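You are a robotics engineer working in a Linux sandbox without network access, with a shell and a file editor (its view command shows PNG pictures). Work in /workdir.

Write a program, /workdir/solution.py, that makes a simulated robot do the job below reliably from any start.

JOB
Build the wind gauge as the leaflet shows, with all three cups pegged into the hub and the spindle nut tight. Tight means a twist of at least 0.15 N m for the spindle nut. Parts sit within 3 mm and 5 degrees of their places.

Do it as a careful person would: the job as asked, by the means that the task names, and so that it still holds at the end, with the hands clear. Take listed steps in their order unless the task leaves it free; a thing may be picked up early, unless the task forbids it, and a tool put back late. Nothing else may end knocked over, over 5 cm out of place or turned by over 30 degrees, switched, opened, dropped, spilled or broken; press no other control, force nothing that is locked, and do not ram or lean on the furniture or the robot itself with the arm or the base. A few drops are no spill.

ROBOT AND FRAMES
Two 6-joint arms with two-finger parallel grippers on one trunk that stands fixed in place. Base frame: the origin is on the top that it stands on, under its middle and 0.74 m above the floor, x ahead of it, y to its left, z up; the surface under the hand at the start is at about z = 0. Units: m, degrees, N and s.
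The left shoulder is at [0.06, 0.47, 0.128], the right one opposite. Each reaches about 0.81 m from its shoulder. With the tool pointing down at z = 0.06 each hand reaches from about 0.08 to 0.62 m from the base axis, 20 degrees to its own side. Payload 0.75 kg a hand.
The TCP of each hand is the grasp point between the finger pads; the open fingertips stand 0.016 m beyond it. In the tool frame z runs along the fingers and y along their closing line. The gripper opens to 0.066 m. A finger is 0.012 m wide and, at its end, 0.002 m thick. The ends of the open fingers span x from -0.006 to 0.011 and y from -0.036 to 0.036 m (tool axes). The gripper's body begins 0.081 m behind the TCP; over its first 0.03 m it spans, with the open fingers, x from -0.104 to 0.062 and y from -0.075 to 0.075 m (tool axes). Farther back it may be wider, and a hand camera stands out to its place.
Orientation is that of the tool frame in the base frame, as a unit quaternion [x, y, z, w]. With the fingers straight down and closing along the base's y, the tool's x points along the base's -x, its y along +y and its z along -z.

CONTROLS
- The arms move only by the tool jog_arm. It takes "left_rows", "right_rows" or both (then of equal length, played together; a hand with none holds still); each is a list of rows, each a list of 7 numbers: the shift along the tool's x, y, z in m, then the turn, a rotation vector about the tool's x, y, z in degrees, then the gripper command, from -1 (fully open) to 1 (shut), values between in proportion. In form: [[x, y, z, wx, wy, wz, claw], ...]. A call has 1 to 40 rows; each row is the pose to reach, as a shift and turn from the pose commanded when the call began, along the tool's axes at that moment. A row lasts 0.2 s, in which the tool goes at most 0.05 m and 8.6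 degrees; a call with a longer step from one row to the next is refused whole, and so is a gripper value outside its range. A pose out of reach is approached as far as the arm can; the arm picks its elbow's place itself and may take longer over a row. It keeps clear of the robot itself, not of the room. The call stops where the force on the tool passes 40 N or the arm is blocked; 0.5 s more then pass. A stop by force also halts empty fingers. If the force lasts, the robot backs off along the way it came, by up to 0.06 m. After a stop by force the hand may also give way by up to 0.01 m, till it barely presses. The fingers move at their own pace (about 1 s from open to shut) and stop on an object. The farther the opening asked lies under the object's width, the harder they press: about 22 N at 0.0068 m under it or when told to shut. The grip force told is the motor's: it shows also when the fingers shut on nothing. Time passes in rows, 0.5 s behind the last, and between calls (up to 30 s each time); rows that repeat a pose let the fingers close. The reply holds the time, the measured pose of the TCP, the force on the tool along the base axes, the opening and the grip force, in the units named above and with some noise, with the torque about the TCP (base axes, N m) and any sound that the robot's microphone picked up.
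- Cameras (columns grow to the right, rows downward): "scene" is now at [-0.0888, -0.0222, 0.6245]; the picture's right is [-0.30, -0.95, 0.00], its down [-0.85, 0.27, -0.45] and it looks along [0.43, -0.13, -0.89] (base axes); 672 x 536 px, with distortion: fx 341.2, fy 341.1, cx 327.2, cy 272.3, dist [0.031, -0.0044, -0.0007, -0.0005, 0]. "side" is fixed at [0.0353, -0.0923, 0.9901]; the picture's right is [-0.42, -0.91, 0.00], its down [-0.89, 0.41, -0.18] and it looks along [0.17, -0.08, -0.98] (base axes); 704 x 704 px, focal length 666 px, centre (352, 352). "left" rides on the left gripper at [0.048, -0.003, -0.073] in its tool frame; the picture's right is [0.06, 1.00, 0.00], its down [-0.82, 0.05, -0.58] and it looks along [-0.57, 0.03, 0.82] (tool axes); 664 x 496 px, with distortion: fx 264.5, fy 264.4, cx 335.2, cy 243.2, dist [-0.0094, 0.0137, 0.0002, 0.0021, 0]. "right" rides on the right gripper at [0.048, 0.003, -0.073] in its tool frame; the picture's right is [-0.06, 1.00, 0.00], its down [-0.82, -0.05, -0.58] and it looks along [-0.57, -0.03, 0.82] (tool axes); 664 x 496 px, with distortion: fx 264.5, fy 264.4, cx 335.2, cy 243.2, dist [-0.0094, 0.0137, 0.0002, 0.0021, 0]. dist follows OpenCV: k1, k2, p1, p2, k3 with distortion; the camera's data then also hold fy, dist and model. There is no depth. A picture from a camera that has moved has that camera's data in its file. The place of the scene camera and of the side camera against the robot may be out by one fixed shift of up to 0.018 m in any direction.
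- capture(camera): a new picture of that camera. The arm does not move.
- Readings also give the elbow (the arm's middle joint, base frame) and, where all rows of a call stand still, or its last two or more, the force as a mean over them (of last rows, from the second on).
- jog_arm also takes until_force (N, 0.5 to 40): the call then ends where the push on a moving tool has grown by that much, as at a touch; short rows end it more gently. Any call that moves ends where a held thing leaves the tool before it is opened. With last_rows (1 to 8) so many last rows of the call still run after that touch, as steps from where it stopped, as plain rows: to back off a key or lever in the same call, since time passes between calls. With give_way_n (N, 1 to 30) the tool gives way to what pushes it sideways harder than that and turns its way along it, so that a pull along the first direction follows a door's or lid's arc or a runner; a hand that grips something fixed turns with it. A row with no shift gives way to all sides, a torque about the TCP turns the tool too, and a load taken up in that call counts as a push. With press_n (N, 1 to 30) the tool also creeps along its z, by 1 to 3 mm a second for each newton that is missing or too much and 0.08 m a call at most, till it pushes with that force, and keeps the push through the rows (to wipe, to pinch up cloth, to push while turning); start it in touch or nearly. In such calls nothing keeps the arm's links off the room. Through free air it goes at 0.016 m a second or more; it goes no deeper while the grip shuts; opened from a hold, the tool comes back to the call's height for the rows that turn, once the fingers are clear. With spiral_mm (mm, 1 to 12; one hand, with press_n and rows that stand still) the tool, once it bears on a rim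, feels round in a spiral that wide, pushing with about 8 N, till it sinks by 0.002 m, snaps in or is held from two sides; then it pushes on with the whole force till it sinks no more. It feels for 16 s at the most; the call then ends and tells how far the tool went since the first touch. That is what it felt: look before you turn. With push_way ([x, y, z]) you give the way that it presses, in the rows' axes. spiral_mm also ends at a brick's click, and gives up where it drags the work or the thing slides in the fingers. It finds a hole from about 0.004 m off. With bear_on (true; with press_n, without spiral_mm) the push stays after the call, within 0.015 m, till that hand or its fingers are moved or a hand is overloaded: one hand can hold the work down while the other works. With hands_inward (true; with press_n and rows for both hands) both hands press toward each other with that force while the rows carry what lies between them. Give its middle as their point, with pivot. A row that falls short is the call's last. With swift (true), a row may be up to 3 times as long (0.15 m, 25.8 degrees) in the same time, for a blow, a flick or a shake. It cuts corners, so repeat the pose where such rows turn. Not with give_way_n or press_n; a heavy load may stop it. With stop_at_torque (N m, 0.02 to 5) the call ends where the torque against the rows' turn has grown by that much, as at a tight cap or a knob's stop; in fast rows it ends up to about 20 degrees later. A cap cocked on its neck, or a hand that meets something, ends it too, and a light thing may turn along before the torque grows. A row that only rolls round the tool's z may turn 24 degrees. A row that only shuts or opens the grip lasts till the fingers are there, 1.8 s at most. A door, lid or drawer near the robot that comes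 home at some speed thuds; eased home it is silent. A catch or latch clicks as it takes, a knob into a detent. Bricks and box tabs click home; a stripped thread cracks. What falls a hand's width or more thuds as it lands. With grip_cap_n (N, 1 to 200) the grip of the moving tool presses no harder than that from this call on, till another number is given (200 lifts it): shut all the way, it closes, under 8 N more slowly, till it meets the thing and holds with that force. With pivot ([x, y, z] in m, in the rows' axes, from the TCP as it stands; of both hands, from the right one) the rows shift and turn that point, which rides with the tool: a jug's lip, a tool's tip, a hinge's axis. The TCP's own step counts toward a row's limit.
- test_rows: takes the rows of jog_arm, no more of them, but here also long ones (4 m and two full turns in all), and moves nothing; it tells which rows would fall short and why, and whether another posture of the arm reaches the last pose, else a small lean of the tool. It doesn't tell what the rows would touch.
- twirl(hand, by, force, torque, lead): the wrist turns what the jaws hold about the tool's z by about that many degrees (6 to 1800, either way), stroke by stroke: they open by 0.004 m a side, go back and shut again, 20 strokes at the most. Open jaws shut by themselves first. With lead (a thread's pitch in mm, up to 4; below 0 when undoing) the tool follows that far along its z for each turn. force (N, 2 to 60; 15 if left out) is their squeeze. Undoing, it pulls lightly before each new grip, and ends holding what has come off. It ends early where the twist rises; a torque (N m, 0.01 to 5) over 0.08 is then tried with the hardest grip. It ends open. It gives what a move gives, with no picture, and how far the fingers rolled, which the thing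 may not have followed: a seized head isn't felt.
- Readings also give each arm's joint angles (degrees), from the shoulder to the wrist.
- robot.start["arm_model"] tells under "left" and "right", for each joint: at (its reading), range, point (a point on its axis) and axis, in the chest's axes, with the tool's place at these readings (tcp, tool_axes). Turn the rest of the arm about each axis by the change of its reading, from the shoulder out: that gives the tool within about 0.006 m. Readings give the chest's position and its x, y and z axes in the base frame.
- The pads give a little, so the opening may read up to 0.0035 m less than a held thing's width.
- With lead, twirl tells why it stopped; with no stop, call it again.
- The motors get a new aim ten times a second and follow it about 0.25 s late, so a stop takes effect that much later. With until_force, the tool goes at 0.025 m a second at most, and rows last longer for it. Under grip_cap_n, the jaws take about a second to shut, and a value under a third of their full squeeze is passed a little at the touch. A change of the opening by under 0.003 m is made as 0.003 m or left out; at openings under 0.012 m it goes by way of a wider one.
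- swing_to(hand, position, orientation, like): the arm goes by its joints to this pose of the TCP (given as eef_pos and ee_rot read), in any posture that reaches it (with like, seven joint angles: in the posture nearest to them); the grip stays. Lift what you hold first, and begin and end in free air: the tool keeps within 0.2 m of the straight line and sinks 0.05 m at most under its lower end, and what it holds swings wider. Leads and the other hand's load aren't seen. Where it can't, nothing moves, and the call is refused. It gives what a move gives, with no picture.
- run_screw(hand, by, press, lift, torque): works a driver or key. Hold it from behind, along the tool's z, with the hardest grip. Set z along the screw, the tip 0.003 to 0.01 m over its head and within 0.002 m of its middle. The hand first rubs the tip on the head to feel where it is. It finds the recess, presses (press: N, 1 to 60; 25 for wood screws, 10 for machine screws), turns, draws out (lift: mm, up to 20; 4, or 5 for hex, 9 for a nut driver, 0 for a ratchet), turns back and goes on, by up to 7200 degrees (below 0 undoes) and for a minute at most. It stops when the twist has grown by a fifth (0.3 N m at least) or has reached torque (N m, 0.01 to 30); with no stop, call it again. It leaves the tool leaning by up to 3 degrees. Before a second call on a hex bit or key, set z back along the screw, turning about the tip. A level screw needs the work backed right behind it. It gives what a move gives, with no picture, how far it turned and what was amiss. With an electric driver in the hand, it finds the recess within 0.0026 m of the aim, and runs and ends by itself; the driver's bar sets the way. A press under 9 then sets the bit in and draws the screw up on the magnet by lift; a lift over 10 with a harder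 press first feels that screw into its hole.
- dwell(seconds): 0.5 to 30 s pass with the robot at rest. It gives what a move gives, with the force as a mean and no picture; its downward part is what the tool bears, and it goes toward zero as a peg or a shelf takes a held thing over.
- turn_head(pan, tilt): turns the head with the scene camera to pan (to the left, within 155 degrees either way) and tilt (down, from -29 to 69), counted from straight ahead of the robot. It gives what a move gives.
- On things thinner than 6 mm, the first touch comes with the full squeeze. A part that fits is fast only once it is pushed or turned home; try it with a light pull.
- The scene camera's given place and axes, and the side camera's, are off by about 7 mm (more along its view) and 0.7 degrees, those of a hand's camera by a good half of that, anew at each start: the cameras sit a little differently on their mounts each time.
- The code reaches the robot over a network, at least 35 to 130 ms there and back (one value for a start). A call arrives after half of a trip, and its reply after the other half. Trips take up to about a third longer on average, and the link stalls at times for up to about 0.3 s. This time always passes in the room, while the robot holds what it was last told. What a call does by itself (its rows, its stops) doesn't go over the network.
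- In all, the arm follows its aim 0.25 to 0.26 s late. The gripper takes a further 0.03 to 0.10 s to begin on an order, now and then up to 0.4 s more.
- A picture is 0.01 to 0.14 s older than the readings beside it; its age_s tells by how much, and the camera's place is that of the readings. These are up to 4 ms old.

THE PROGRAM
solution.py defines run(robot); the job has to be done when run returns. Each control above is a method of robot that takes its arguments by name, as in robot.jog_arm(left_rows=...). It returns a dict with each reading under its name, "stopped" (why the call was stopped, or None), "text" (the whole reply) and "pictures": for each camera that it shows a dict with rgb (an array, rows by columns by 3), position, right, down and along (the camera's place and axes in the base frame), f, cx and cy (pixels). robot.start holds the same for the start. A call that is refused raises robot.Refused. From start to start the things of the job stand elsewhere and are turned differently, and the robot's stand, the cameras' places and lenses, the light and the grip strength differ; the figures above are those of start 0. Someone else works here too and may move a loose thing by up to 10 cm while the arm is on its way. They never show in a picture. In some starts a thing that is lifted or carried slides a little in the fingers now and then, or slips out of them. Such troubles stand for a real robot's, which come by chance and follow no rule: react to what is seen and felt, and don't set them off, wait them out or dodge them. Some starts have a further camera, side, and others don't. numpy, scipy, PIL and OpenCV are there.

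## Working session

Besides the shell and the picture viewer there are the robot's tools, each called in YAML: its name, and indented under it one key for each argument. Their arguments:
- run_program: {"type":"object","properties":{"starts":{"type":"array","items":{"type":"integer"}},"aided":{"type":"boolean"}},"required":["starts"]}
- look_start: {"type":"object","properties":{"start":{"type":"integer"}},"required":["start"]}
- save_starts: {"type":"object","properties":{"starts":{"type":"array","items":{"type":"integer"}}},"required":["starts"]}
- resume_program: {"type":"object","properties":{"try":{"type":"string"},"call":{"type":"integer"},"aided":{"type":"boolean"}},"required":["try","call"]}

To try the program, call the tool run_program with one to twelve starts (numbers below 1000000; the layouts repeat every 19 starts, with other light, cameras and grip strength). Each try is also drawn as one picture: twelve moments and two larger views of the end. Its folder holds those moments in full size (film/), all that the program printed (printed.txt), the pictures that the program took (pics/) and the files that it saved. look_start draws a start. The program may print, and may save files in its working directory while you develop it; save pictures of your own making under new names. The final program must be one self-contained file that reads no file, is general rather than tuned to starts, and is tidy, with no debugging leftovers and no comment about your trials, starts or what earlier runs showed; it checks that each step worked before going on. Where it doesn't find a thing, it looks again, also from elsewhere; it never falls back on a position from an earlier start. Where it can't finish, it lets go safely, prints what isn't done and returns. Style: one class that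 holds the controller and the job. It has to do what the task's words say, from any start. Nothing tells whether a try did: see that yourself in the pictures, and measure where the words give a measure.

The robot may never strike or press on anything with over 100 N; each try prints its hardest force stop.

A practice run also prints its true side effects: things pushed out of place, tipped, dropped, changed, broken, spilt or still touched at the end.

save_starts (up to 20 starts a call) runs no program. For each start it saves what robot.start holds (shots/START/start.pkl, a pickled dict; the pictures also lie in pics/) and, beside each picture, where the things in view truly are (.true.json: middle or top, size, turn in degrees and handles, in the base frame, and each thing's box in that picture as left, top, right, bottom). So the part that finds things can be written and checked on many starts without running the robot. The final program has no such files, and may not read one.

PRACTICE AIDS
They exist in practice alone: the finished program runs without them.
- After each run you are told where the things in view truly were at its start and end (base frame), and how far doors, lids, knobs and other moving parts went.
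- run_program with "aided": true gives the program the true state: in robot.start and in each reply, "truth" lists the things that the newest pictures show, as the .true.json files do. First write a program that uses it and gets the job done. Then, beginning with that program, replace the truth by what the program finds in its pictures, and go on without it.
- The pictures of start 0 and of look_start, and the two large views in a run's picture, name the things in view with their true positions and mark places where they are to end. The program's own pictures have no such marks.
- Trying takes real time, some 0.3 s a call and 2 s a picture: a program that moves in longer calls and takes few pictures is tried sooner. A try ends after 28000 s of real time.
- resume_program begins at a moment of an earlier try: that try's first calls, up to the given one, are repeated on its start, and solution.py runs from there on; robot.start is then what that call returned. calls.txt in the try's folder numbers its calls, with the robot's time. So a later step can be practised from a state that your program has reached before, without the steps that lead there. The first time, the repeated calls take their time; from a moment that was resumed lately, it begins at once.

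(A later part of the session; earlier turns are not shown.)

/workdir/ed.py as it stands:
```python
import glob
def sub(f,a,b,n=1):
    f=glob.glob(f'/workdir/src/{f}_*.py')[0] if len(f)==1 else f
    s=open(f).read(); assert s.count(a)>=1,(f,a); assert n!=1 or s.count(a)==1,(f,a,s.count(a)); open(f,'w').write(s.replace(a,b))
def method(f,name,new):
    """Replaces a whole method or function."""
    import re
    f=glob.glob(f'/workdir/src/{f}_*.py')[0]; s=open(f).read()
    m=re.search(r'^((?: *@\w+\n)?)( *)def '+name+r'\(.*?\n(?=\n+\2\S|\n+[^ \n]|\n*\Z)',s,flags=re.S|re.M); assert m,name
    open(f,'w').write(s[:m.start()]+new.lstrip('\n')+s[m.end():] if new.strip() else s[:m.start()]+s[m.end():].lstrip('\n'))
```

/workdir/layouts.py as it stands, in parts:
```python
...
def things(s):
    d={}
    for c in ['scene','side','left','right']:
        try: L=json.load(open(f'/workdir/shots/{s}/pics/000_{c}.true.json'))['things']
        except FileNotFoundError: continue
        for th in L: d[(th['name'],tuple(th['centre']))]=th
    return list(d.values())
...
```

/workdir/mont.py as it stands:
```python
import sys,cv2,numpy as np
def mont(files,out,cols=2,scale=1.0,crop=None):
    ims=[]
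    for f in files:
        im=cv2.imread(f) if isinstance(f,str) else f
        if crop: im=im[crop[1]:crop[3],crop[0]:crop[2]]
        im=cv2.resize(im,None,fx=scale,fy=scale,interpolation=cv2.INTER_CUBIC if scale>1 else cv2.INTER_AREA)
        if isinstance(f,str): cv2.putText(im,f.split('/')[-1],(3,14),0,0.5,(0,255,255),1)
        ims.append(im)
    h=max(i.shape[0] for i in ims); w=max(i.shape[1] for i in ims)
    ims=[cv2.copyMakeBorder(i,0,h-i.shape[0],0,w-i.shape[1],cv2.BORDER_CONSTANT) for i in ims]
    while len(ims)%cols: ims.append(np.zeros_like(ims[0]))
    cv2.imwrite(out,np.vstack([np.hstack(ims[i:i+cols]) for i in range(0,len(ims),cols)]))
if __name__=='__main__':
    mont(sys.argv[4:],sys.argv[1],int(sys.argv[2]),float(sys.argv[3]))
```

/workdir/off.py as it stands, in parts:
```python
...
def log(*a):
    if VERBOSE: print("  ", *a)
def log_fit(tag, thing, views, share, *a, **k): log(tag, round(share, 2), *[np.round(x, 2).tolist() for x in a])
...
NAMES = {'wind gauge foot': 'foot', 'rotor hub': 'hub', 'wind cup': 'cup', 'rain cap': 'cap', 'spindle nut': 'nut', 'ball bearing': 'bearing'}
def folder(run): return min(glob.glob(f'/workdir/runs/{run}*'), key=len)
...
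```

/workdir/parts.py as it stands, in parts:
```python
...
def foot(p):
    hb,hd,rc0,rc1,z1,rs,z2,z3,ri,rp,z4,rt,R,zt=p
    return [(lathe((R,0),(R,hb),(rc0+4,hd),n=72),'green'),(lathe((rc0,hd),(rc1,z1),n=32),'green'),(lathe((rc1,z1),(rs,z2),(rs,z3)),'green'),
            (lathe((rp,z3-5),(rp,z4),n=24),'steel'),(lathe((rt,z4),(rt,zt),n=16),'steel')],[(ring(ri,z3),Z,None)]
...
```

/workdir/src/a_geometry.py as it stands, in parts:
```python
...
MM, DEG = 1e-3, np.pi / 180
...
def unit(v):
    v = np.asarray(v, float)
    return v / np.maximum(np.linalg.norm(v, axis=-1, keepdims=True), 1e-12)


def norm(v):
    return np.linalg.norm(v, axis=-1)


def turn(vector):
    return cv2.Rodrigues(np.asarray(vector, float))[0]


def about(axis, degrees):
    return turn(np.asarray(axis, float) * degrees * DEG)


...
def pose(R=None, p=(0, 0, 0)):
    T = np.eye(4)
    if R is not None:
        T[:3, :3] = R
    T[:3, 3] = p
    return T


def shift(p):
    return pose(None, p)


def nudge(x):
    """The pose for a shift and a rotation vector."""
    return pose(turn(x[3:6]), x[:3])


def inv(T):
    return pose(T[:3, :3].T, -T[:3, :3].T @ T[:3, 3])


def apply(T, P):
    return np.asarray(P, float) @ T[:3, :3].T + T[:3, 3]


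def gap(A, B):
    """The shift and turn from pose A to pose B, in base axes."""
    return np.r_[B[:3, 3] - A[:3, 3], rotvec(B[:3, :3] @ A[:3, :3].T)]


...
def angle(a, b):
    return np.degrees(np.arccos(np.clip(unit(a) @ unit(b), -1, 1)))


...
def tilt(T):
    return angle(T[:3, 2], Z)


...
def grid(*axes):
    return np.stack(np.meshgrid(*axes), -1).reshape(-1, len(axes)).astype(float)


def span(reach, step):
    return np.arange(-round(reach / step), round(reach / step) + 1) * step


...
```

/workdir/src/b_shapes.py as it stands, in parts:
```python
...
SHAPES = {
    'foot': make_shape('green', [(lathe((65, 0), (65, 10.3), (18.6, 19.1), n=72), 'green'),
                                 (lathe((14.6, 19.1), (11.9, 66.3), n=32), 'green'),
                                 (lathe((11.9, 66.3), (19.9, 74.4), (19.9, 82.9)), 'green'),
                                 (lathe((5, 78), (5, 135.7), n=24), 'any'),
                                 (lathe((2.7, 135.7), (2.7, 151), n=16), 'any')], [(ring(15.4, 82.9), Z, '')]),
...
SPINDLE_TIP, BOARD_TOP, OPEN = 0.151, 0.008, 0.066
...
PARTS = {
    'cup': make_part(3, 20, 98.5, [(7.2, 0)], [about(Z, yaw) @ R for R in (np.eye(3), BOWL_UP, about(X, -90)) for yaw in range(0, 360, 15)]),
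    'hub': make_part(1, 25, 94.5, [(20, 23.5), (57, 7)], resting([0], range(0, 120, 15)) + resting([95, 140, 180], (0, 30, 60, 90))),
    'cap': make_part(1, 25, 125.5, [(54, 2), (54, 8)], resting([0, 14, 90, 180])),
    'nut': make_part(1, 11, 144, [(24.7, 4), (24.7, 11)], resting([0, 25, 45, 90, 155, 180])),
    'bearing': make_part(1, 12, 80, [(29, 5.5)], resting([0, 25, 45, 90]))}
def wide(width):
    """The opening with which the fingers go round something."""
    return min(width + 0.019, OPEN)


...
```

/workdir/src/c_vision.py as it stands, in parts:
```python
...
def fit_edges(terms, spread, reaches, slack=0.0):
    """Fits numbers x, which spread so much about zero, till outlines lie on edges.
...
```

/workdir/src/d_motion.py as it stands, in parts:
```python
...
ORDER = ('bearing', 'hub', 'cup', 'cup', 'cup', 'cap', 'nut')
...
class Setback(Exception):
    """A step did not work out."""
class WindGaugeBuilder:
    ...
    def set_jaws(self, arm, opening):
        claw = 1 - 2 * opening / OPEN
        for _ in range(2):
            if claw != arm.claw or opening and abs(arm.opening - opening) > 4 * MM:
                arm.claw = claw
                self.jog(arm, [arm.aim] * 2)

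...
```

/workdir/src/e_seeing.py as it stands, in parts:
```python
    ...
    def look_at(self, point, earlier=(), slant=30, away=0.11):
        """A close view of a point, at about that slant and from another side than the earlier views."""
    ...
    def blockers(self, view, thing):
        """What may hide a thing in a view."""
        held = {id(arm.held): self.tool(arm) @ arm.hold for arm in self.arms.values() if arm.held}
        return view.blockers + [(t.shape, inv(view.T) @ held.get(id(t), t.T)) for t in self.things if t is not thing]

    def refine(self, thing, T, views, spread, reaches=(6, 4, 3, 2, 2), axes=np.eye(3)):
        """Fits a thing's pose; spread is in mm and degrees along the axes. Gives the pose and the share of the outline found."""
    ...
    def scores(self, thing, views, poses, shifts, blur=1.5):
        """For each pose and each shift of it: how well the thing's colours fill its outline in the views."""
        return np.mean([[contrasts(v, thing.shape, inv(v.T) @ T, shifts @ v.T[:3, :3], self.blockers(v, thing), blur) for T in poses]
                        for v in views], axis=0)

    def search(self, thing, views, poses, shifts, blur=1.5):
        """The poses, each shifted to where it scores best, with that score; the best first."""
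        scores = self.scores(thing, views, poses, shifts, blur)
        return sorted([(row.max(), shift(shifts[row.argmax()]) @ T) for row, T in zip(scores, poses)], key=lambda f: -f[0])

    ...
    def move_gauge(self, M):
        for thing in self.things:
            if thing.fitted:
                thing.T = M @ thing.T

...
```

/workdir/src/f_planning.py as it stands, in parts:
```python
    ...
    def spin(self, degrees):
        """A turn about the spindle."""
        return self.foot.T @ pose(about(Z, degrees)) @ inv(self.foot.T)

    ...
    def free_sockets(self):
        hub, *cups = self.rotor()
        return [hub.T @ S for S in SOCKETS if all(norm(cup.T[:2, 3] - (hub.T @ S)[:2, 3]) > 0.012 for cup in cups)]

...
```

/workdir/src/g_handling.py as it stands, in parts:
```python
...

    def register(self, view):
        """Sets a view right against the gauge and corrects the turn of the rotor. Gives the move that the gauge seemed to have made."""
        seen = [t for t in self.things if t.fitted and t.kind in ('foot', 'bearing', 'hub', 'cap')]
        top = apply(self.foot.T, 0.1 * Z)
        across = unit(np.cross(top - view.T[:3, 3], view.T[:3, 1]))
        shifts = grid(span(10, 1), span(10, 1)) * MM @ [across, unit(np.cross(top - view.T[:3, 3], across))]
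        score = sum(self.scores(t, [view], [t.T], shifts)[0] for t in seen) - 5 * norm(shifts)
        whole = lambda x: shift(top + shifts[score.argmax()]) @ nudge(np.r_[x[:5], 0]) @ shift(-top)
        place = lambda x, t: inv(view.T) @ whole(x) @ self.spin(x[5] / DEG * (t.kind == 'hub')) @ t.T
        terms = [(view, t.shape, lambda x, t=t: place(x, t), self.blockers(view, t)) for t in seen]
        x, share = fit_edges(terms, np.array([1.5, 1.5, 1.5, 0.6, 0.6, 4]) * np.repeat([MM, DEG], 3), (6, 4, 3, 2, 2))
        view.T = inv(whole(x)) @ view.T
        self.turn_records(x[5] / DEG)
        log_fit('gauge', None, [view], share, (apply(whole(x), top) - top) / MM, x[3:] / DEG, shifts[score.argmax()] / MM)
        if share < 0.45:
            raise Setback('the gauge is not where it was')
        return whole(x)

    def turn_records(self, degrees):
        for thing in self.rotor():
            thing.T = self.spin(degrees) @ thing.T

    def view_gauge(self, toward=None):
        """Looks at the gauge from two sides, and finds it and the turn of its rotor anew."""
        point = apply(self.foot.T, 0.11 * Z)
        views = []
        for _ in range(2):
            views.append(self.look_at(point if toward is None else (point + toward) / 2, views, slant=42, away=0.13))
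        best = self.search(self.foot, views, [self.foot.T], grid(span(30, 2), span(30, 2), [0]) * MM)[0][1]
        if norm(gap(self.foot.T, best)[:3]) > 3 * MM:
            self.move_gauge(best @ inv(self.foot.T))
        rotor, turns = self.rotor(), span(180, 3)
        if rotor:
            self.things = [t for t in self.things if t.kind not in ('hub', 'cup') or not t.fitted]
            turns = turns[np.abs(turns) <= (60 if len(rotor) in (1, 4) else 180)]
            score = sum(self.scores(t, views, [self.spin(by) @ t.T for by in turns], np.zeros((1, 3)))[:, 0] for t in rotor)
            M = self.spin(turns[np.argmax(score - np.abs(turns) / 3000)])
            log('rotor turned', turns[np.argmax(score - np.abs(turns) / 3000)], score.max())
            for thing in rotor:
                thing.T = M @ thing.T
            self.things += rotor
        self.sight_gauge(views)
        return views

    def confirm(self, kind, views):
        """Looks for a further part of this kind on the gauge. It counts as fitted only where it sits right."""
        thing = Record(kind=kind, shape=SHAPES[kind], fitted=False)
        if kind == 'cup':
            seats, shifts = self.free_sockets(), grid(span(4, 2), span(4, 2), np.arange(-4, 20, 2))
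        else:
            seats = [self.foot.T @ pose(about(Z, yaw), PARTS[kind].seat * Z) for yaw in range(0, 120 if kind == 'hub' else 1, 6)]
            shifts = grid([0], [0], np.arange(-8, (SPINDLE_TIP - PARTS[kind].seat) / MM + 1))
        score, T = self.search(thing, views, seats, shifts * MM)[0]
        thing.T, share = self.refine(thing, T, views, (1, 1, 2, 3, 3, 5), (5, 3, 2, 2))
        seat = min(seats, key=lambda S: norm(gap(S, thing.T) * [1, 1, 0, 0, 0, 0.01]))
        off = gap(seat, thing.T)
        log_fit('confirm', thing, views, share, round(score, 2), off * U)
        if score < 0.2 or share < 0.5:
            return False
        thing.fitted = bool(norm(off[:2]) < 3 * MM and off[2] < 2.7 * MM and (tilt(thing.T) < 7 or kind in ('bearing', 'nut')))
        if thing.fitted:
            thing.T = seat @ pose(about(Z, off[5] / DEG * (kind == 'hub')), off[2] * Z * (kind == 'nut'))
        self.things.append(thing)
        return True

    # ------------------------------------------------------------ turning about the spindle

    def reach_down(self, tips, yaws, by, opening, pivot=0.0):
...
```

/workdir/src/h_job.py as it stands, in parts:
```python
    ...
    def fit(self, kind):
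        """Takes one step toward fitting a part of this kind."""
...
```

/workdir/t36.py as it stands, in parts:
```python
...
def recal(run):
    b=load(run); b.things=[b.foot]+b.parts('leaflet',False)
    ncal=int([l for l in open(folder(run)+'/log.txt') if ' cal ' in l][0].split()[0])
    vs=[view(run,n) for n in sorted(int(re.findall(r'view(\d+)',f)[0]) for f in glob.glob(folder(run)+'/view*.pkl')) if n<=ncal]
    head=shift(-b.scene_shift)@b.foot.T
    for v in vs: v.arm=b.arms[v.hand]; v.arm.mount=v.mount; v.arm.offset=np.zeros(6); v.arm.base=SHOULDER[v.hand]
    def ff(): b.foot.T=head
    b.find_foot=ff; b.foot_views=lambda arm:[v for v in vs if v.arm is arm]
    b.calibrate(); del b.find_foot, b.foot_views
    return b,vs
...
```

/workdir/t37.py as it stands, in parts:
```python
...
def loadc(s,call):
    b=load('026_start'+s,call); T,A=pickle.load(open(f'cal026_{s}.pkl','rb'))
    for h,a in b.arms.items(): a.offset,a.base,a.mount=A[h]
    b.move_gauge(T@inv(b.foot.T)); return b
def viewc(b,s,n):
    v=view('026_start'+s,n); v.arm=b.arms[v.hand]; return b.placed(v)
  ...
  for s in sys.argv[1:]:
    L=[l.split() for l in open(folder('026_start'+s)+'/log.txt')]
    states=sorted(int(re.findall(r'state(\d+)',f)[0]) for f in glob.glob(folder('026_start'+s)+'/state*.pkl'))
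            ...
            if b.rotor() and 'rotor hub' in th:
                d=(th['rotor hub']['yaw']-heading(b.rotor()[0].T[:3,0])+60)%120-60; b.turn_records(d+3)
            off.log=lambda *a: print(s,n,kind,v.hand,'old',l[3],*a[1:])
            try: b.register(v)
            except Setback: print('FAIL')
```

```bash
cd /workdir; cat > e4.py <<'EOF'
from ed import *
method('g','register','''
    def register(self, view):
        """Sets a view right against the gauge, and refines the rotor's turn. Gives the move that the gauge seemed to have made."""
        seen = [t for t in self.things if t.fitted and t.kind in ('foot', 'bearing', 'hub', 'cap')]
        top = apply(self.foot.T, 0.1 * Z)
        across = unit(np.cross(top - view.T[:3, 3], view.T[:3, 1]))
        shifts = grid(span(10, 1), span(10, 1)) * MM @ [across, unit(np.cross(top - view.T[:3, 3], across))]
        score = sum(self.scores(t, [view], [t.T], shifts)[0] for t in seen) - 5 * norm(shifts)
        whole = lambda x: shift(top + shifts[score.argmax()]) @ nudge(np.r_[x[:5], 0]) @ shift(-top)
        place = lambda x, t: inv(view.T) @ whole(x) @ self.spin(x[5] / DEG * (t.kind == 'hub')) @ t.T
        terms = [(view, t.shape, lambda x, t=t: place(x, t), self.blockers(view, t)) for t in seen]
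        x, share = fit_edges(terms, np.array([1.5, 1.5, 1.5, 0.6, 0.6, 4]) * np.repeat([MM, DEG], 3), (6, 4, 3, 2, 2))
        view.T = inv(whole(x)) @ view.T
        self.note_turn(x[5] / DEG)
        log_fit('gauge', None, [view], share, (apply(whole(x), top) - top) / MM, x[3:] / DEG)
        if share < 0.45:
            raise Setback('the gauge is not where it was')
        return whole(x)
''')
method('g','turn_records','''
    def note_turn(self, degrees):
        for thing in self.rotor():
            thing.T = self.spin(degrees) @ thing.T

    def find_turn(self, views, reach, new=None):
        """Finds roughly how far the rotor has turned, perhaps with a new cup on it."""
        rotor = self.rotor() + ([new] if new and new.kind == 'cup' else [])
        turns = span(reach if 1 < len(rotor) < 4 else min(reach, 60), 3)
        things, self.things = self.things, [t for t in self.things if not any(t is part for part in rotor)]
        score = sum(self.scores(t, views, [self.spin(by) @ t.T for by in turns], np.zeros((1, 3)))[:, 0] for t in rotor)
        self.things = things
        log('rotor turned', turns[np.argmax(score - 0.06 * np.abs(turns) / reach)], np.max(score))
        self.note_turn(turns[np.argmax(score - 0.06 * np.abs(turns) / reach)])
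''')
method('g','view_gauge','''
    def view_gauge(self, new=None):
        """Looks at the gauge, with a part newly put on, from two sides, and finds it and its rotor's turn anew."""
        point = apply(self.foot.T, 0.11 * Z)
        aim = (point + apply(new.T, new.shape.middle)) / 2 if new else point
        views = []
        for _ in range(2):
            views.append(self.look_at(aim, views, slant=42, away=0.14))
        self.things = [t for t in self.things if t.fitted or t.T[2, 3] < 0.07]
        best = self.search(self.foot, views, [self.foot.T], grid(span(30, 2), span(30, 2), [0]) * MM)[0][1]
        if norm(gap(self.foot.T, best)[:3]) > 5 * MM:
            self.move_gauge(best @ inv(self.foot.T))
        self.find_turn(views, 180, new)
        M = shift(np.mean([apply(self.register(view), point) - point for view in views], axis=0) * [1, 1, 0])
        self.move_gauge(M)
        for view in views:
            view.T = M @ view.T
        return views
''')
method('g','confirm','''
    def confirm(self, kind, views):
        """Looks for a further part of this kind on the gauge, and tells whether there is one that sits right."""
        thing = Record(kind=kind, shape=SHAPES[kind], fitted=False)
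        if kind == 'cup':
            seats, shifts = self.free_sockets(), grid(span(2, 2), span(2, 2), np.arange(-2, 20, 2))
            poses = [T @ pose(about(Y, droop)) for T in seats for droop in (0, 4)]
        else:
            poses = seats = [self.foot.T @ pose(about(Z, yaw), PARTS[kind].seat * Z) for yaw in range(0, 120 if kind == 'hub' else 1, 6)]
            shifts = grid([0], [0], np.arange(-8 if kind == 'nut' else 0, (SPINDLE_TIP - PARTS[kind].seat) / MM + 1))
        found = [self.search(thing, views, poses, some * MM)[0] for some in (shifts, shifts[shifts[:, 2] <= 0])]
        thing.T, share = max([self.refine(thing, T, views, (1, 1, 2, 3, 3, 5), (4, 3, 2, 2)) for _, T in found], key=lambda fit: fit[1])
        seat = min(seats, key=lambda S: norm(gap(S, thing.T) * [1, 1, 0, 0, 0, 0.01]))
        off = gap(seat, thing.T)
        log_fit('confirm', thing, views, share, [f[0] for f in found], off * U)
        if found[0][0] < 0.15 or share < 0.5:
            return False
        thing.fitted = bool(norm(off[:2]) < 3 * MM and off[2] < 2.7 * MM and (tilt(thing.T) < 7 or kind in ('bearing', 'nut')))
        if thing.fitted:
            thing.T = seat @ pose(about(Z, off[5] / DEG * (kind == 'hub')), off[2] * Z * (kind == 'nut'))
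        self.things.append(thing)
        return thing.fitted
''')
sub('g','''        for thing in self.rotor():
            thing.T = self.spin(degrees) @ thing.T
        self.set_jaws(arm, wide(width))''','''        self.note_turn(degrees)
        self.set_jaws(arm, wide(width))''')
EOF
python3 e4.py; cat > t38.py <<'EOF'
from t37 import *
import off
def pairs(s):
    L=[l.split() for l in open(folder('026_start'+s)+'/log.txt')]
    have=sorted(int(re.findall(r'view(\d+)',f)[0]) for f in glob.glob(folder('026_start'+s)+'/view*.pkl'))
    for i,l in enumerate(L):
        if len(l)>1 and l[1]=='gauge' and L[i-1][1]!='load': yield [n for n in have if n<=int(l[0])][-2:]
ims=[]
for s in sys.argv[1:]:
    for pair in pairs(s):
        b=loadc(s,None); vs=[viewc(b,s,n) for n in pair]
        truth={}
        for v in vs:
            for t in v.truth: truth[t['name'],tuple(np.round(t['centre'],2))]=t
        f=[t for t in truth.values() if 'foot' in t['name']][0]['centre']
        on=[t for t in truth.values() if t['name'] in NAMES and 'foot' not in t['name'] and t['centre'][2]>0.08]
        kinds=[NAMES[t['name']] for t in on]
        b.things=[b.foot]; order=[k for k in ('bearing','hub','cup','cap','nut') if k in kinds]
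        if not order: continue
        last=order[-1]; new=None
        mk=lambda k,T: Record(kind=k,shape=SHAPES[k],fitted=True,T=T)
        for k in ('bearing','hub','cap'):
            if ORDER.index(k)<ORDER.index(last):
                yaw=[t['yaw'] for t in on if 'hub' in t['name']][0] if k=='hub' else 0
                b.things.append(mk(k,b.foot.T@pose(about(Z,yaw),PARTS[k].seat*Z)))
        if b.rotor():
            cups=[mk('cup',min(b.free_sockets(),key=lambda S:angle(S[:3,0],about(Z,t['yaw'])@X))) for t in on if 'cup' in t['name']]
            if last=='cup':
                aim=apply(vs[0].tool,[-.01,0,.13]); cups.sort(key=lambda c:-norm(apply(c.T,c.shape.middle)-aim)); new=cups.pop(); new.fitted=False
            b.things+=cups
            b.note_turn(10)
            if new: new.T=b.spin(10)@new.T
        it=iter(vs); b.look_at=lambda *a,**k: next(it)
        out=[]; off.log=lambda *a: out.append(' '.join(str(np.round(x,2)) if isinstance(x,float) else str(x) for x in a)) if a[0]!='gauge' else out.append(f'g{a[1]} {np.round(a[2],1)}')
        try: ok=b.confirm(last,b.view_gauge(new))
        except Setback as e: ok='SETBACK'
        print(s,pair[1],last,ok,*[o.replace('rotor turned','r').replace('confirm','c') for o in out[0 if b.rotor() else 1:]])
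EOF
python3 t38.py 8 15 1 2 2>&1 | cut -c1-190 > /tmp/a.txt & python3 t38.py 3 4 6 7 2>&1 | cut -c1-190 > /tmp/b.txt; wait; cat /tmp/a.txt /tmp/b.txt
```

```text
8 148 bearing True g0.87 [-0.  -0.4 -0.2] g0.85 [-1.1  0.1 -0.8] c 0.82 [0.69, 0.69] [-0.01, -0.28, -0.9, -0.26, 0.93, 0.15]
8 190 hub True r 0 0 g0.58 [0.2 0.3 0.2] g0.59 [-0.7  0.3 -0.6] c 0.86 [0.63, 0.63] [0.17, -0.15, -1.24, 0.13, 0.55, 1.11]
8 213 hub True r 0 0 g0.6 [-0.  -0.1 -0.1] g0.6 [-0.5  0.3 -0.6] c 0.86 [0.61, 0.61] [0.11, -0.03, -1.68, -0.06, -0.08, -2.12]
8 256 hub True r 0 0 g0.64 [-0.3 -0.1 -0.2] g0.59 [-0.6  0.4 -0.8] c 0.86 [0.61, 0.61] [0.18, -0.11, -1.62, -0.12, -0.29, -2.16]
8 293 hub True r 0 0 g0.59 [0.3 0.2 0.2] g0.62 [-0.7  0.  -0. ] c 0.83 [0.68, 0.68] [0.25, 0.13, -1.29, 0.09, 0.6, -1.53]
8 338 cup True r -9 1.15 g0.87 [0.2 0.3 0. ] g0.79 [ 0.2  0.3 -0.4] c 0.91 [0.74, 0.69] [1.65, 0.01, 0.75, -1.55, -3.79, -0.56]
8 357 cup True r -6 0.96 g0.74 [ 0.4 -0.3 -0.8] g0.78 [-0.5  0.1 -1.2] c 0.86 [0.67, 0.67] [0.49, 1.22, -0.49, 0.57, -3.86, 0.04]
8 399 cup True r -12 1.29 g0.78 [ 0.2  0.8 -0.6] g0.75 [-0.4 -0.6  0.3] c 0.92 [0.75, 0.7] [0.55, -1.64, 0.57, -4.18, -1.36, -0.35]
8 420 cup True r -9 1.55 g0.72 [ 0.1  0.1 -0.3] g0.85 [-0.   0.2 -0.3] c 0.89 [0.72, 0.68] [-0.28, 0.54, 0.45, 3.03, 1.62, 0.54]
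8 458 cup True r -9 2.01 g0.77 [ 0.3  0.8 -0.7] g0.75 [ 0.1 -0.2 -0.2] c 0.87 [0.72, 0.69] [0.16, -1.01, 1.17, -2.81, -0.7, -0.68]
8 471 cup True r -9 2.16 g0.78 [ 0.4  0.2 -0.2] g0.81 [ 0.3 -0.  -0.2] c 0.89 [0.76, 0.76] [1.02, 0.05, -0.86, -1.26, 0.36, -0.68]
8 522 cap True r -9 1.81 g0.76 [ 0.1  0.1 -0.3] g0.77 [ 0.1  0.3 -0.5] c 0.91 [0.47, 0.47] [-0.28, -0.31, 0.13, 0.45, -0.38, -0.06]
8 561 nut True r -9 2.22 g0.76 [-0.6 -0.3 -1.2] g0.75 [-0.6 -0.8 -0.4] c 0.91 [0.71, 0.71] [0.07, 0.11, -0.51, -1.35, 0.82, -0.79]
8 676 nut True r -9 2.04 g0.76 [-0.7  0.8 -0.2] g0.82 [-1.4  1.4 -0.1] c 0.85 [0.76, 0.76] [0.14, 0.06, -6.54, -0.08, -0.29, -0.57]
15 158 bearing True g0.88 [ 0.1 -0.3 -0.3] g0.86 [ 0.1  0.2 -0.1] c 0.76 [0.66, 0.66] [-0.22, -0.23, -1.22, 0.11, 0.17, 0.13]
15 211 hub True r 0 0 g0.62 [ 0.1 -0.   0. ] g0.6 [ 0.1  0.1 -0.1] c 0.83 [0.66, 0.66] [-0.11, 0.13, -1.46, 0.32, 0.26, 2.84]
15 254 hub True r 0 0 g0.63 [ 0.1 -0.2 -0.3] g0.6 [-0.1  0.1 -0. ] c 0.87 [0.61, 0.61] [0.12, 0.55, -1.5, -0.29, 0.06, -1.12]
15 302 cup True r -9 1.08 g0.81 [ 0.3 -0.4 -0.6] g0.85 [-0.2  0.3 -0.2] c 0.91 [0.75, 0.75] [1.15, -0.83, 0.55, -3.8, -2.59, -1.26]
15 328 cup True r -12 1.07 g0.84 [ 0.2 -0.  -0.4] g0.86 [ 0.   0.1 -0.2] c 0.9 [0.73, 0.73] [-0.7, 0.85, -0.7, 0.86, 4.3, 0.02]
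15 354 cup True r -12 1.05 g0.82 [-0.   0.1 -0.2] g0.83 [-0.1  0.  -0.4] c 0.92 [0.73, 0.73] [-0.8, 0.2, -0.11, 1.02, 5.12, 0.85]
15 412 cup True r -9 1.52 g0.82 [ 0.2 -0.1 -0.4] g0.84 [-0.2  0.3 -0.2] c 0.9 [0.74, 0.74] [0.9, -0.81, 0.51, -4.08, -2.16, -1.03]
15 433 cup True r -9 1.24 g0.7 [-0.1 -0.2 -0.6] g0.71 [-0.2 -0.1 -0.6] c 0.86 [0.72, 0.68] [-0.4, 1.46, 0.36, 3.32, 1.2, 0.05]
15 483 cup True r -9 1.7 g0.82 [-0.4  0.6 -0.7] g0.8 [-0.4 -0.1 -0.6] c 0.94 [0.74, 0.7] [0.86, -1.14, 0.05, -1.38, -1.6, 0.07]
15 498 cup True r -9 1.9 g0.87 [ 0.  -0.3 -0.5] g0.78 [-0.   0.1 -0.5] c 0.92 [0.69, 0.69] [-0.78, -0.12, -0.37, 0.09, 2.64, 0.3]
15 551 cap True r -9 1.66 g0.75 [-0.6  0.  -0.3] g0.76 [ 0.   0.1 -0.2] c 0.81 [0.34, 0.34] [-0.13, -0.39, -0.69, 0.18, -0.14, 0.0]
15 593 nut True r -9 2.03 g0.67 [-0.2 -0.6 -0.7] g0.77 [ 0.3 -0.3 -1.1] c 0.97 [0.75, 0.75] [0.16, 0.26, 0.12, -1.4, -0.1, -0.29]
15 694 nut True r -9 1.89 g0.74 [ 0.  -0.8 -1. ] g0.68 [-0.2 -0.3 -0.8] c 0.93 [0.74, 0.74] [-0.01, 0.26, -5.93, -1.06, 1.23, -0.18]
1 247 bearing True g0.88 [ 1.3 -1.2 -0. ] g0.84 [2.6 0.7 2.2] c 0.74 [0.71, 0.71] [-0.16, 0.04, -1.11, -0.06, 0.41, -0.24]
1 289 hub True r 0 0 g0.61 [ 1.2 -1.  -0.1] g0.57 [-0.3 -0.6 -1. ] c 0.81 [0.65, 0.65] [0.59, 0.22, -1.9, 0.16, -0.29, -1.31]
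1 330 hub True r 0 0 g0.64 [-0.  -0.8 -0.2] g0.56 [ 0.1 -0.8 -0.7] c 0.82 [0.63, 0.63] [0.65, 0.07, -1.37, 0.45, -0.61, -1.15]
1 349 hub True r 0 0 g0.58 [ 0.3 -0.2  0.1] g0.55 [1.7 1.1 2.1] c 0.87 [0.66, 0.66] [0.17, 0.93, -1.7, 0.83, 0.19, -1.23]
1 389 cup True r -9 0.85 g0.84 [ 1.  -1.5 -0.8] g0.78 [ 0.1 -0.9 -1.2] c 0.82 [0.71, 0.71] [0.75, -0.98, 1.65, -2.81, -4.17, -2.35]
1 409 cup True r -12 0.95 g0.64 [ 1.4 -1.2 -0.6] g0.77 [-0.2 -0.2 -0.9] c 0.82 [0.71, 0.71] [-0.46, 1.05, 0.85, 5.01, -0.65, 0.85]
1 419 cup True r -12 1.07 g0.85 [ 0.2 -0.1 -0.2] g0.81 [-0.1 -0.5 -0.4] c 0.91 [0.77, 0.77] [0.29, 0.12, -0.7, 3.96, 0.05, 0.19]
1 490 cup True r -9 1.37 g0.82 [ 0.6  0.7 -0.3] g0.63 [ 0.1 -0.1 -0.8] c 0.87 [0.63, 0.62] [-1.23, -0.69, 0.41, -0.79, 4.92, -0.23]
1 533 cup True r -12 1.37 g0.87 [ 0.  -0.  -0.3] g0.69 [-0.1 -0.4 -0.6] c 0.84 [0.67, 0.67] [-0.61, -1.34, 0.53, -1.99, 4.04, 0.05]
1 591 cup True r -12 2.11 g0.69 [ 1.  -0.4 -0.9] g0.75 [ 0.1 -0.  -0.4] c 0.85 [0.7, 0.68] [0.68, -1.3, 0.57, -2.61, -1.03, -0.1]
1 644 cap True r -12 1.24 g0.68 [ 1.5 -1.2 -0.6] g0.67 [-0.1 -0.4 -0.7] c 0.78 [0.43, 0.43] [-0.9, -0.34, 0.3, 0.19, -0.29, -0.39]
1 686 nut True r -12 2.05 g0.68 [ 0.2 -1.1  0. ] g0.69 [ 1.4 -0.2  2.1] c 0.83 [0.66, 0.66] [0.34, 0.18, -0.4, -1.03, 0.6, -0.5]
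1 789 nut True r -12 1.62 g0.7 [ 1.  -1.6 -0.5] g0.62 [-0.9 -0.4 -0.7] c 0.73 [0.74, 0.74] [0.38, 0.33, -6.72, 0.13, 0.19, 0.12]
2 141 bearing True g0.87 [ 0.  -0.  -0.1] g0.81 [0.3 0.6 0.5] c 0.79 [0.6, 0.6] [-0.55, -0.3, -1.54, 0.46, 0.27, 0.14]
2 187 hub True r 0 0 g0.61 [ 0.3 -0.6 -0.1] g0.55 [1.2 0.8 0.6] c 0.84 [0.61, 0.61] [0.12, 0.67, -1.43, 1.17, -0.64, -0.31]
2 231 cup True r -9 0.8 g0.8 [ 1.7 -0.1  0.4] g0.79 [0.8 0.7 0.6] c 0.82 [0.72, 0.66] [0.66, -0.27, -0.39, -3.67, -0.68, 0.19]
2 248 cup True r -9 0.99 g0.72 [ 0.  -0.2 -0.6] g0.81 [0.4 0.4 0.1] c 0.8 [0.66, 0.57] [1.27, -0.25, 0.66, -1.04, -3.72, 0.11]
2 290 cup True r -9 1.38 g0.77 [-0.2  0.3 -0.5] g0.75 [-0.1 -0.2 -0.2] c 0.86 [0.74, 0.74] [0.89, -1.52, -0.52, -3.3, -2.07, 0.0]
2 336 cup True r -9 1.96 g0.81 [ 0.8 -0.7 -0.6] g0.79 [ 0.2  0.2 -0.2] c 0.93 [0.71, 0.69] [-0.68, 0.77, 0.72, 2.42, 1.25, -0.24]
2 380 cap True r -9 1.53 g0.69 [ 0.5  0.3 -0.3] g0.81 [-0.  -0.3 -0.4] c 0.68 [0.31, 0.31] [-0.34, 0.11, -0.64, 0.2, -1.08, -0.13]
2 388 cap True r -9 1.67 g0.75 [ 0.4 -0.1 -0.4] g0.74 [0.9 0.6 0.3] c 0.73 [0.35, 0.35] [-0.61, -0.32, -0.2, 0.57, -0.33, 0.11]
2 426 nut True r -9 2.35 g0.67 [ 1.1 -0.7  0.1] g0.65 [-0.1  0.6  0.4] c 0.88 [0.73, 0.73] [0.02, -0.2, -0.29, -1.46, 1.61, -0.09]
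2 531 nut True r -9 2.22 g0.67 [ 0.7 -0.7 -0. ] g0.62 [-0.2  1.1  0.2] c 0.9 [0.73, 0.73] [0.1, -0.1, -6.27, -1.32, 1.52, -0.69]
3 148 bearing True g0.87 [ 0.5 -0.4  0.2] g0.86 [ 0.1  0.1 -0. ] c 0.87 [0.6, 0.6] [0.12, -0.21, -1.27, 0.04, 0.01, -0.17]
3 191 hub True r 0 0 g0.64 [ 0.  -0.2  0. ] g0.63 [ 0.   0.1 -0.2] c 0.85 [0.7, 0.7] [0.18, 0.07, -1.25, 0.02, 0.13, 0.19]
3 237 cup True r -9 1.12 g0.78 [ 0.5 -0.3  0.2] g0.82 [ 0.3  0.2 -0.2] c 0.91 [0.71, 0.7] [1.77, 0.16, -0.23, -0.98, -3.81, 0.18]
3 257 cup True r -12 1.07 g0.79 [ 0.6 -0.3 -0.4] g0.83 [ 0.6 -0.3  0.1] c 0.98 [0.77, 0.71] [-0.79, 1.28, 0.26, 3.71, 1.3, 0.52]
3 303 cup True r -9 1.33 g0.75 [-0.4 -0.2 -0.4] g0.67 [-1.4 -0.2 -0.2] c 0.86 [0.64, 0.64] [0.04, -2.19, 0.6, -4.79, 2.42, -0.48]
3 312 cup True r -12 1.34 g0.74 [-1.1 -0.4  0.4] g0.84 [ 0.5 -0.4 -0.2] c 0.87 [0.73, 0.66] [-1.03, -0.31, -0.11, -0.37, 3.94, -0.78]
3 355 cup True r -9 0.97 g0.82 [ 0.4  0.1 -0.6] g0.87 [ 0.8 -0.6  0. ] c 0.87 [0.75, 0.75] [0.0, -0.79, 0.19, -4.91, -0.17, -0.5]
3 411 cup True r -9 1.32 g0.74 [ 0.6 -0.4 -0.5] g0.8 [ 0.9 -0.8 -0.1] c 0.94 [0.76, 0.7] [-0.9, 0.8, 0.39, 2.89, 1.3, 0.06]
3 432 cup True r -9 1.34 g0.8 [ 0.9 -0.5  0. ] g0.77 [ 1.1 -0.2 -0. ] c 0.9 [0.8, 0.71] [-1.48, 0.69, 0.95, 3.43, 1.93, 0.29]
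3 480 cup True r -12 1.81 g0.74 [ 0.1 -0.1 -1.4] g0.64 [-1.3 -0.4 -0.6] c 0.83 [0.76, 0.65] [-0.22, -1.76, 0.55, -2.86, 0.46, 0.03]
3 530 cap True r -9 1.69 g0.75 [ 0.8 -0.6 -0.2] g0.75 [ 0.6 -0.1  0.3] c 0.88 [0.47, 0.47] [-0.13, -0.09, -0.51, -0.03, 0.23, 0.11]
3 573 nut True r -9 2.18 g0.74 [ 0.3 -0.4 -0.5] g0.77 [ 0.3 -0.2 -1.2] c 0.96 [0.76, 0.76] [0.36, -0.19, 0.22, -0.67, 0.52, 0.01]
3 673 nut True r -12 1.09 g0.74 [ 2.5 -3.2 -1.1] g0.73 [ 2.2 -2.9 -0.2] c 0.95 [0.76, 0.76] [0.38, -0.22, -5.71, -0.57, 0.34, -0.04]
4 140 bearing True g0.89 [-0.1  0.1  0.5] g0.88 [-2.2 -1.   0.6] c 0.87 [0.74, 0.74] [-0.11, -0.1, -0.65, -0.35, 0.1, 0.14]
4 191 hub True r 0 0 g0.63 [0.2 0.3 0.9] g0.61 [ 0.6 -0.2  0.1] c 0.85 [0.6, 0.6] [0.39, -0.13, -1.55, 0.14, -0.09, -1.94]
4 239 cup True r -9 0.96 g0.87 [-0.4 -0.2  0.3] g0.78 [-0.7 -0.9 -1.2] c 0.92 [0.77, 0.77] [1.24, -0.48, -0.05, -3.59, -2.41, -0.77]
4 261 cup True r -9 0.98 g0.71 [ 0.1 -0.  -0.6] g0.79 [-0.3  0.3  0.1] c 0.9 [0.67, 0.67] [1.25, 0.83, 0.34, 1.38, -4.46, -0.33]
4 310 cup True r -12 1.27 g0.77 [-0.7  0.5 -1.4] g0.62 [-1.2 -0.4 -0.9] c 0.91 [0.74, 0.67] [-0.02, -1.62, 0.31, -3.33, 0.05, 0.25]
4 334 cup True r -12 1.35 g0.73 [0.  0.2 0.4] g0.7 [-0.4 -1.  -1.2] c 0.86 [0.7, 0.6] [-0.52, 0.71, 0.23, 2.81, -0.43, 0.8]
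4 381 cup True r -9 1.73 g0.78 [ 0.4  0.4 -0.5] g0.77 [ 0.5 -0.3 -0.4] c 0.91 [0.71, 0.65] [0.79, -1.24, 0.1, -2.1, -1.22, 0.81]
4 426 cap True r -12 1.48 g0.77 [-0.   0.1  0.4] g0.73 [-0.6 -1.  -0.7] c 0.89 [0.38, 0.38] [-0.06, -0.11, -0.08, 0.29, -0.45, -0.17]
4 434 cap True r -12 1.55 g0.77 [-0.1  0.3  0.3] g0.7 [-0.2 -0.2 -0.2] c 0.84 [0.42, 0.42] [0.04, -0.23, 0.12, 0.35, -0.11, 0.27]
4 459 cap True r -9 1.41 g0.74 [-0.6  0.5  0. ] g0.73 [ 0.  -0.4 -0.3] c 0.76 [0.51, 0.51] [-0.08, -0.17, -0.34, 0.4, -0.82, 0.06]
4 479 cap True r -12 1.52 g0.76 [-0.   0.   0.1] g0.68 [-0.2  0.2 -0.2] c 0.84 [0.45, 0.45] [0.02, -0.23, 0.11, 0.31, -0.16, -0.11]
4 528 nut True r -12 1.97 g0.73 [-0.1  0.2  0.3] g0.78 [ 0.2 -0.   0.1] c 0.92 [0.68, 0.68] [-0.3, -0.06, -0.87, -0.99, 0.4, 0.34]
4 626 nut True r -12 2.11 g0.78 [ 0.5 -0.1  0.5] g0.75 [-0.5 -0.5 -0.6] c 0.87 [0.7, 0.7] [-0.17, -0.04, -6.6, -0.37, 0.35, -0.18]
6 144 bearing True g0.9 [-0.6  0.1  0. ] g0.9 [0.2 0.3 0.3] c 0.88 [0.62, 0.62] [-0.17, -0.25, -1.13, -0.41, -0.31, -0.14]
6 198 hub True r 0 0 g0.64 [-0.4  0.2 -0.1] g0.63 [0.2 0.2 0.3] c 0.86 [0.64, 0.64] [0.09, 0.27, -1.21, -0.0, -0.43, 2.85]
6 309 cup True r -9 1.01 g0.81 [-0.  -0.7 -1. ] g0.72 [ 0.2 -0.7  0. ] c 0.91 [0.73, 0.68] [0.48, 0.96, -0.09, 2.97, -2.5, -0.1]
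6 330 cup True r -12 1.01 g0.87 [-0.1 -0.3 -0.3] g0.86 [-0.  -0.3 -0.1] c 0.91 [0.69, 0.69] [-0.33, 0.45, -0.73, -0.69, 4.23, -0.13]
6 380 cup True r -9 1.41 g0.84 [-0.8 -0.4 -1. ] g0.82 [ 0.2 -0.6 -0.4] c 0.94 [0.74, 0.67] [0.85, -1.11, 0.43, -4.04, 0.2, -0.73]
6 436 cup True r -9 1.83 g0.76 [ 0.   0.1 -0.3] g0.86 [ 0.2  0.6 -0.2] c 0.9 [0.74, 0.74] [0.75, 0.69, 0.46, 1.6, -0.88, -0.18]
6 489 cap True r -9 1.54 g0.82 [-0.1  0.6  0.2] g0.76 [0.1 0.3 0.1] c 0.91 [0.38, 0.38] [-0.16, -0.5, -0.65, 0.08, 0.03, -0.54]
6 531 nut True r -9 2.05 g0.76 [-0.1  0.2 -0.4] g0.83 [-0.  -0.  -0.6] c 0.91 [0.67, 0.67] [-0.04, 0.28, 0.1, -0.66, 0.62, 0.49]
6 633 nut True r -9 1.98 g0.8 [-0.2 -0.5 -1.3] g0.73 [-0.  -0.5 -0.8] c 0.96 [0.69, 0.69] [-0.03, 0.32, -6.02, -0.53, 0.16, -0.05]
7 275 bearing True g0.9 [ 0.2 -0.   0.5] g0.87 [-0.4 -2.   0.1] c 0.86 [0.7, 0.7] [-0.19, -0.13, -0.97, 0.27, 0.56, 0.09]
7 387 hub True r 0 0 g0.63 [ 0.8 -0.2  0.9] g0.58 [ 0.9 -0.7  0.2] c 0.86 [0.59, 0.59] [-0.1, 0.17, -1.43, 0.51, 0.12, 2.33]
7 394 hub True r 0 0 g0.64 [0.8 0.  1.1] g0.58 [-0.1 -0.   0.2] c 0.87 [0.61, 0.61] [0.02, 0.27, -1.65, 0.37, 0.12, 2.44]
7 403 hub True r 0 0 g0.62 [ 0.9 -0.2  1.1] g0.58 [ 0.8 -0.8  0.1] c 0.85 [0.59, 0.59] [-0.16, 0.21, -1.35, 0.27, 0.12, 2.44]
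7 449 hub True r 0 0 g0.61 [0.2 0.4 0.4] g0.6 [ 0.6  0.1 -0.1] c 0.84 [0.59, 0.59] [0.14, -0.23, -1.75, 0.2, 0.03, 0.33]
7 491 cup True r -9 1.02 g0.81 [0.4 0.2 0.6] g0.75 [-0.4  0.2 -0.4] c 0.89 [0.72, 0.72] [0.8, 0.44, 0.32, 2.39, -3.62, -0.28]
7 498 cup True r -9 0.97 g0.77 [-0.5 -0.1 -0.7] g0.8 [ 0.4 -0.   0.6] c 0.93 [0.71, 0.71] [1.15, 0.07, 0.01, 1.39, -3.98, -0.26]
7 507 cup True r -12 1.02 g0.76 [ 0.4 -0.2 -0.6] g0.77 [ 0.2  0.  -0.1] c 0.93 [0.69, 0.69] [1.07, 0.22, 0.06, 1.53, -3.99, -0.22]
7 530 cup True r -9 1.02 g0.82 [ 0.5 -0.1  1. ] g0.79 [-0.5 -0.  -0.9] c 0.89 [0.74, 0.74] [1.53, -0.3, 0.22, -0.24, -4.35, -0.48]
7 579 cup True r -9 1.49 g0.79 [-0.7 -0.4 -0.3] g0.71 [-1.  -0.6  0.5] c 0.88 [0.72, 0.72] [-0.42, -1.4, 0.42, -2.84, 2.38, -0.33]
7 586 cup True r -9 1.42 g0.82 [-0.7 -0.2 -0. ] g0.7 [-0.9  0.2 -0.7] c 0.94 [0.72, 0.66] [1.01, -0.57, 0.91, -2.03, -2.67, 0.26]
7 598 cup True r -9 1.27 g0.87 [-2.  -1.   0.1] g0.85 [-0.8  0.6 -0.7] c 0.9 [0.77, 0.71] [1.08, 0.25, 0.55, -0.61, -2.53, 0.42]
7 648 cup True r -9 1.25 g0.87 [-1.8 -1.1  0.1] g0.65 [-0.5  0.2 -0.5] c 0.91 [0.74, 0.67] [1.25, -0.54, 0.19, -1.77, -3.45, -0.3]
7 657 cup True r -12 1.23 g0.78 [-0.8 -0.2 -0.7] g0.83 [ 1.4 -0.8  0.2] c 0.9 [0.71, 0.63] [1.03, -0.06, 0.53, -1.52, -2.91, -0.65]
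7 666 cup True r -12 1.42 g0.83 [ 1.  -0.6  0.3] g0.77 [ 0.   0.2 -0.3] c 0.87 [0.72, 0.63] [0.99, -0.22, 0.64, -1.52, -2.71, 0.04]
7 711 cup True r -12 1.55 g0.85 [ 0.5  0.3 -0.1] g0.67 [ 1.1 -0.7 -0.2] c 0.92 [0.74, 0.74] [-0.38, 1.27, -0.05, 3.48, 1.47, 0.92]
7 757 cup True r -12 2.25 g0.78 [ 0.1  0.5 -0.5] g0.76 [-0.   0.1 -0.4] c 0.88 [0.76, 0.69] [1.39, 0.63, -0.1, 0.53, -2.01, 0.35]
7 804 cap True r -12 1.84 g0.77 [ 0.3  0.  -0.2] g0.74 [-0.2 -0.1 -0.1] c 0.84 [0.44, 0.44] [-0.58, -0.48, -0.25, 0.79, -0.28, 0.58]
7 846 nut True r -12 2.31 g0.74 [ 0.1  0.  -0.1] g0.77 [-0.4  0.2 -0.6] c 0.94 [0.64, 0.64] [0.05, -0.07, -0.13, -0.68, 0.92, -0.22]
7 945 nut True r -12 2.24 g0.81 [ 0.1 -0.4  0.3] g0.75 [-1.  -0.2 -0.6] c 0.92 [0.72, 0.72] [0.05, 0.01, -6.26, -1.09, 0.7, -0.1]
```

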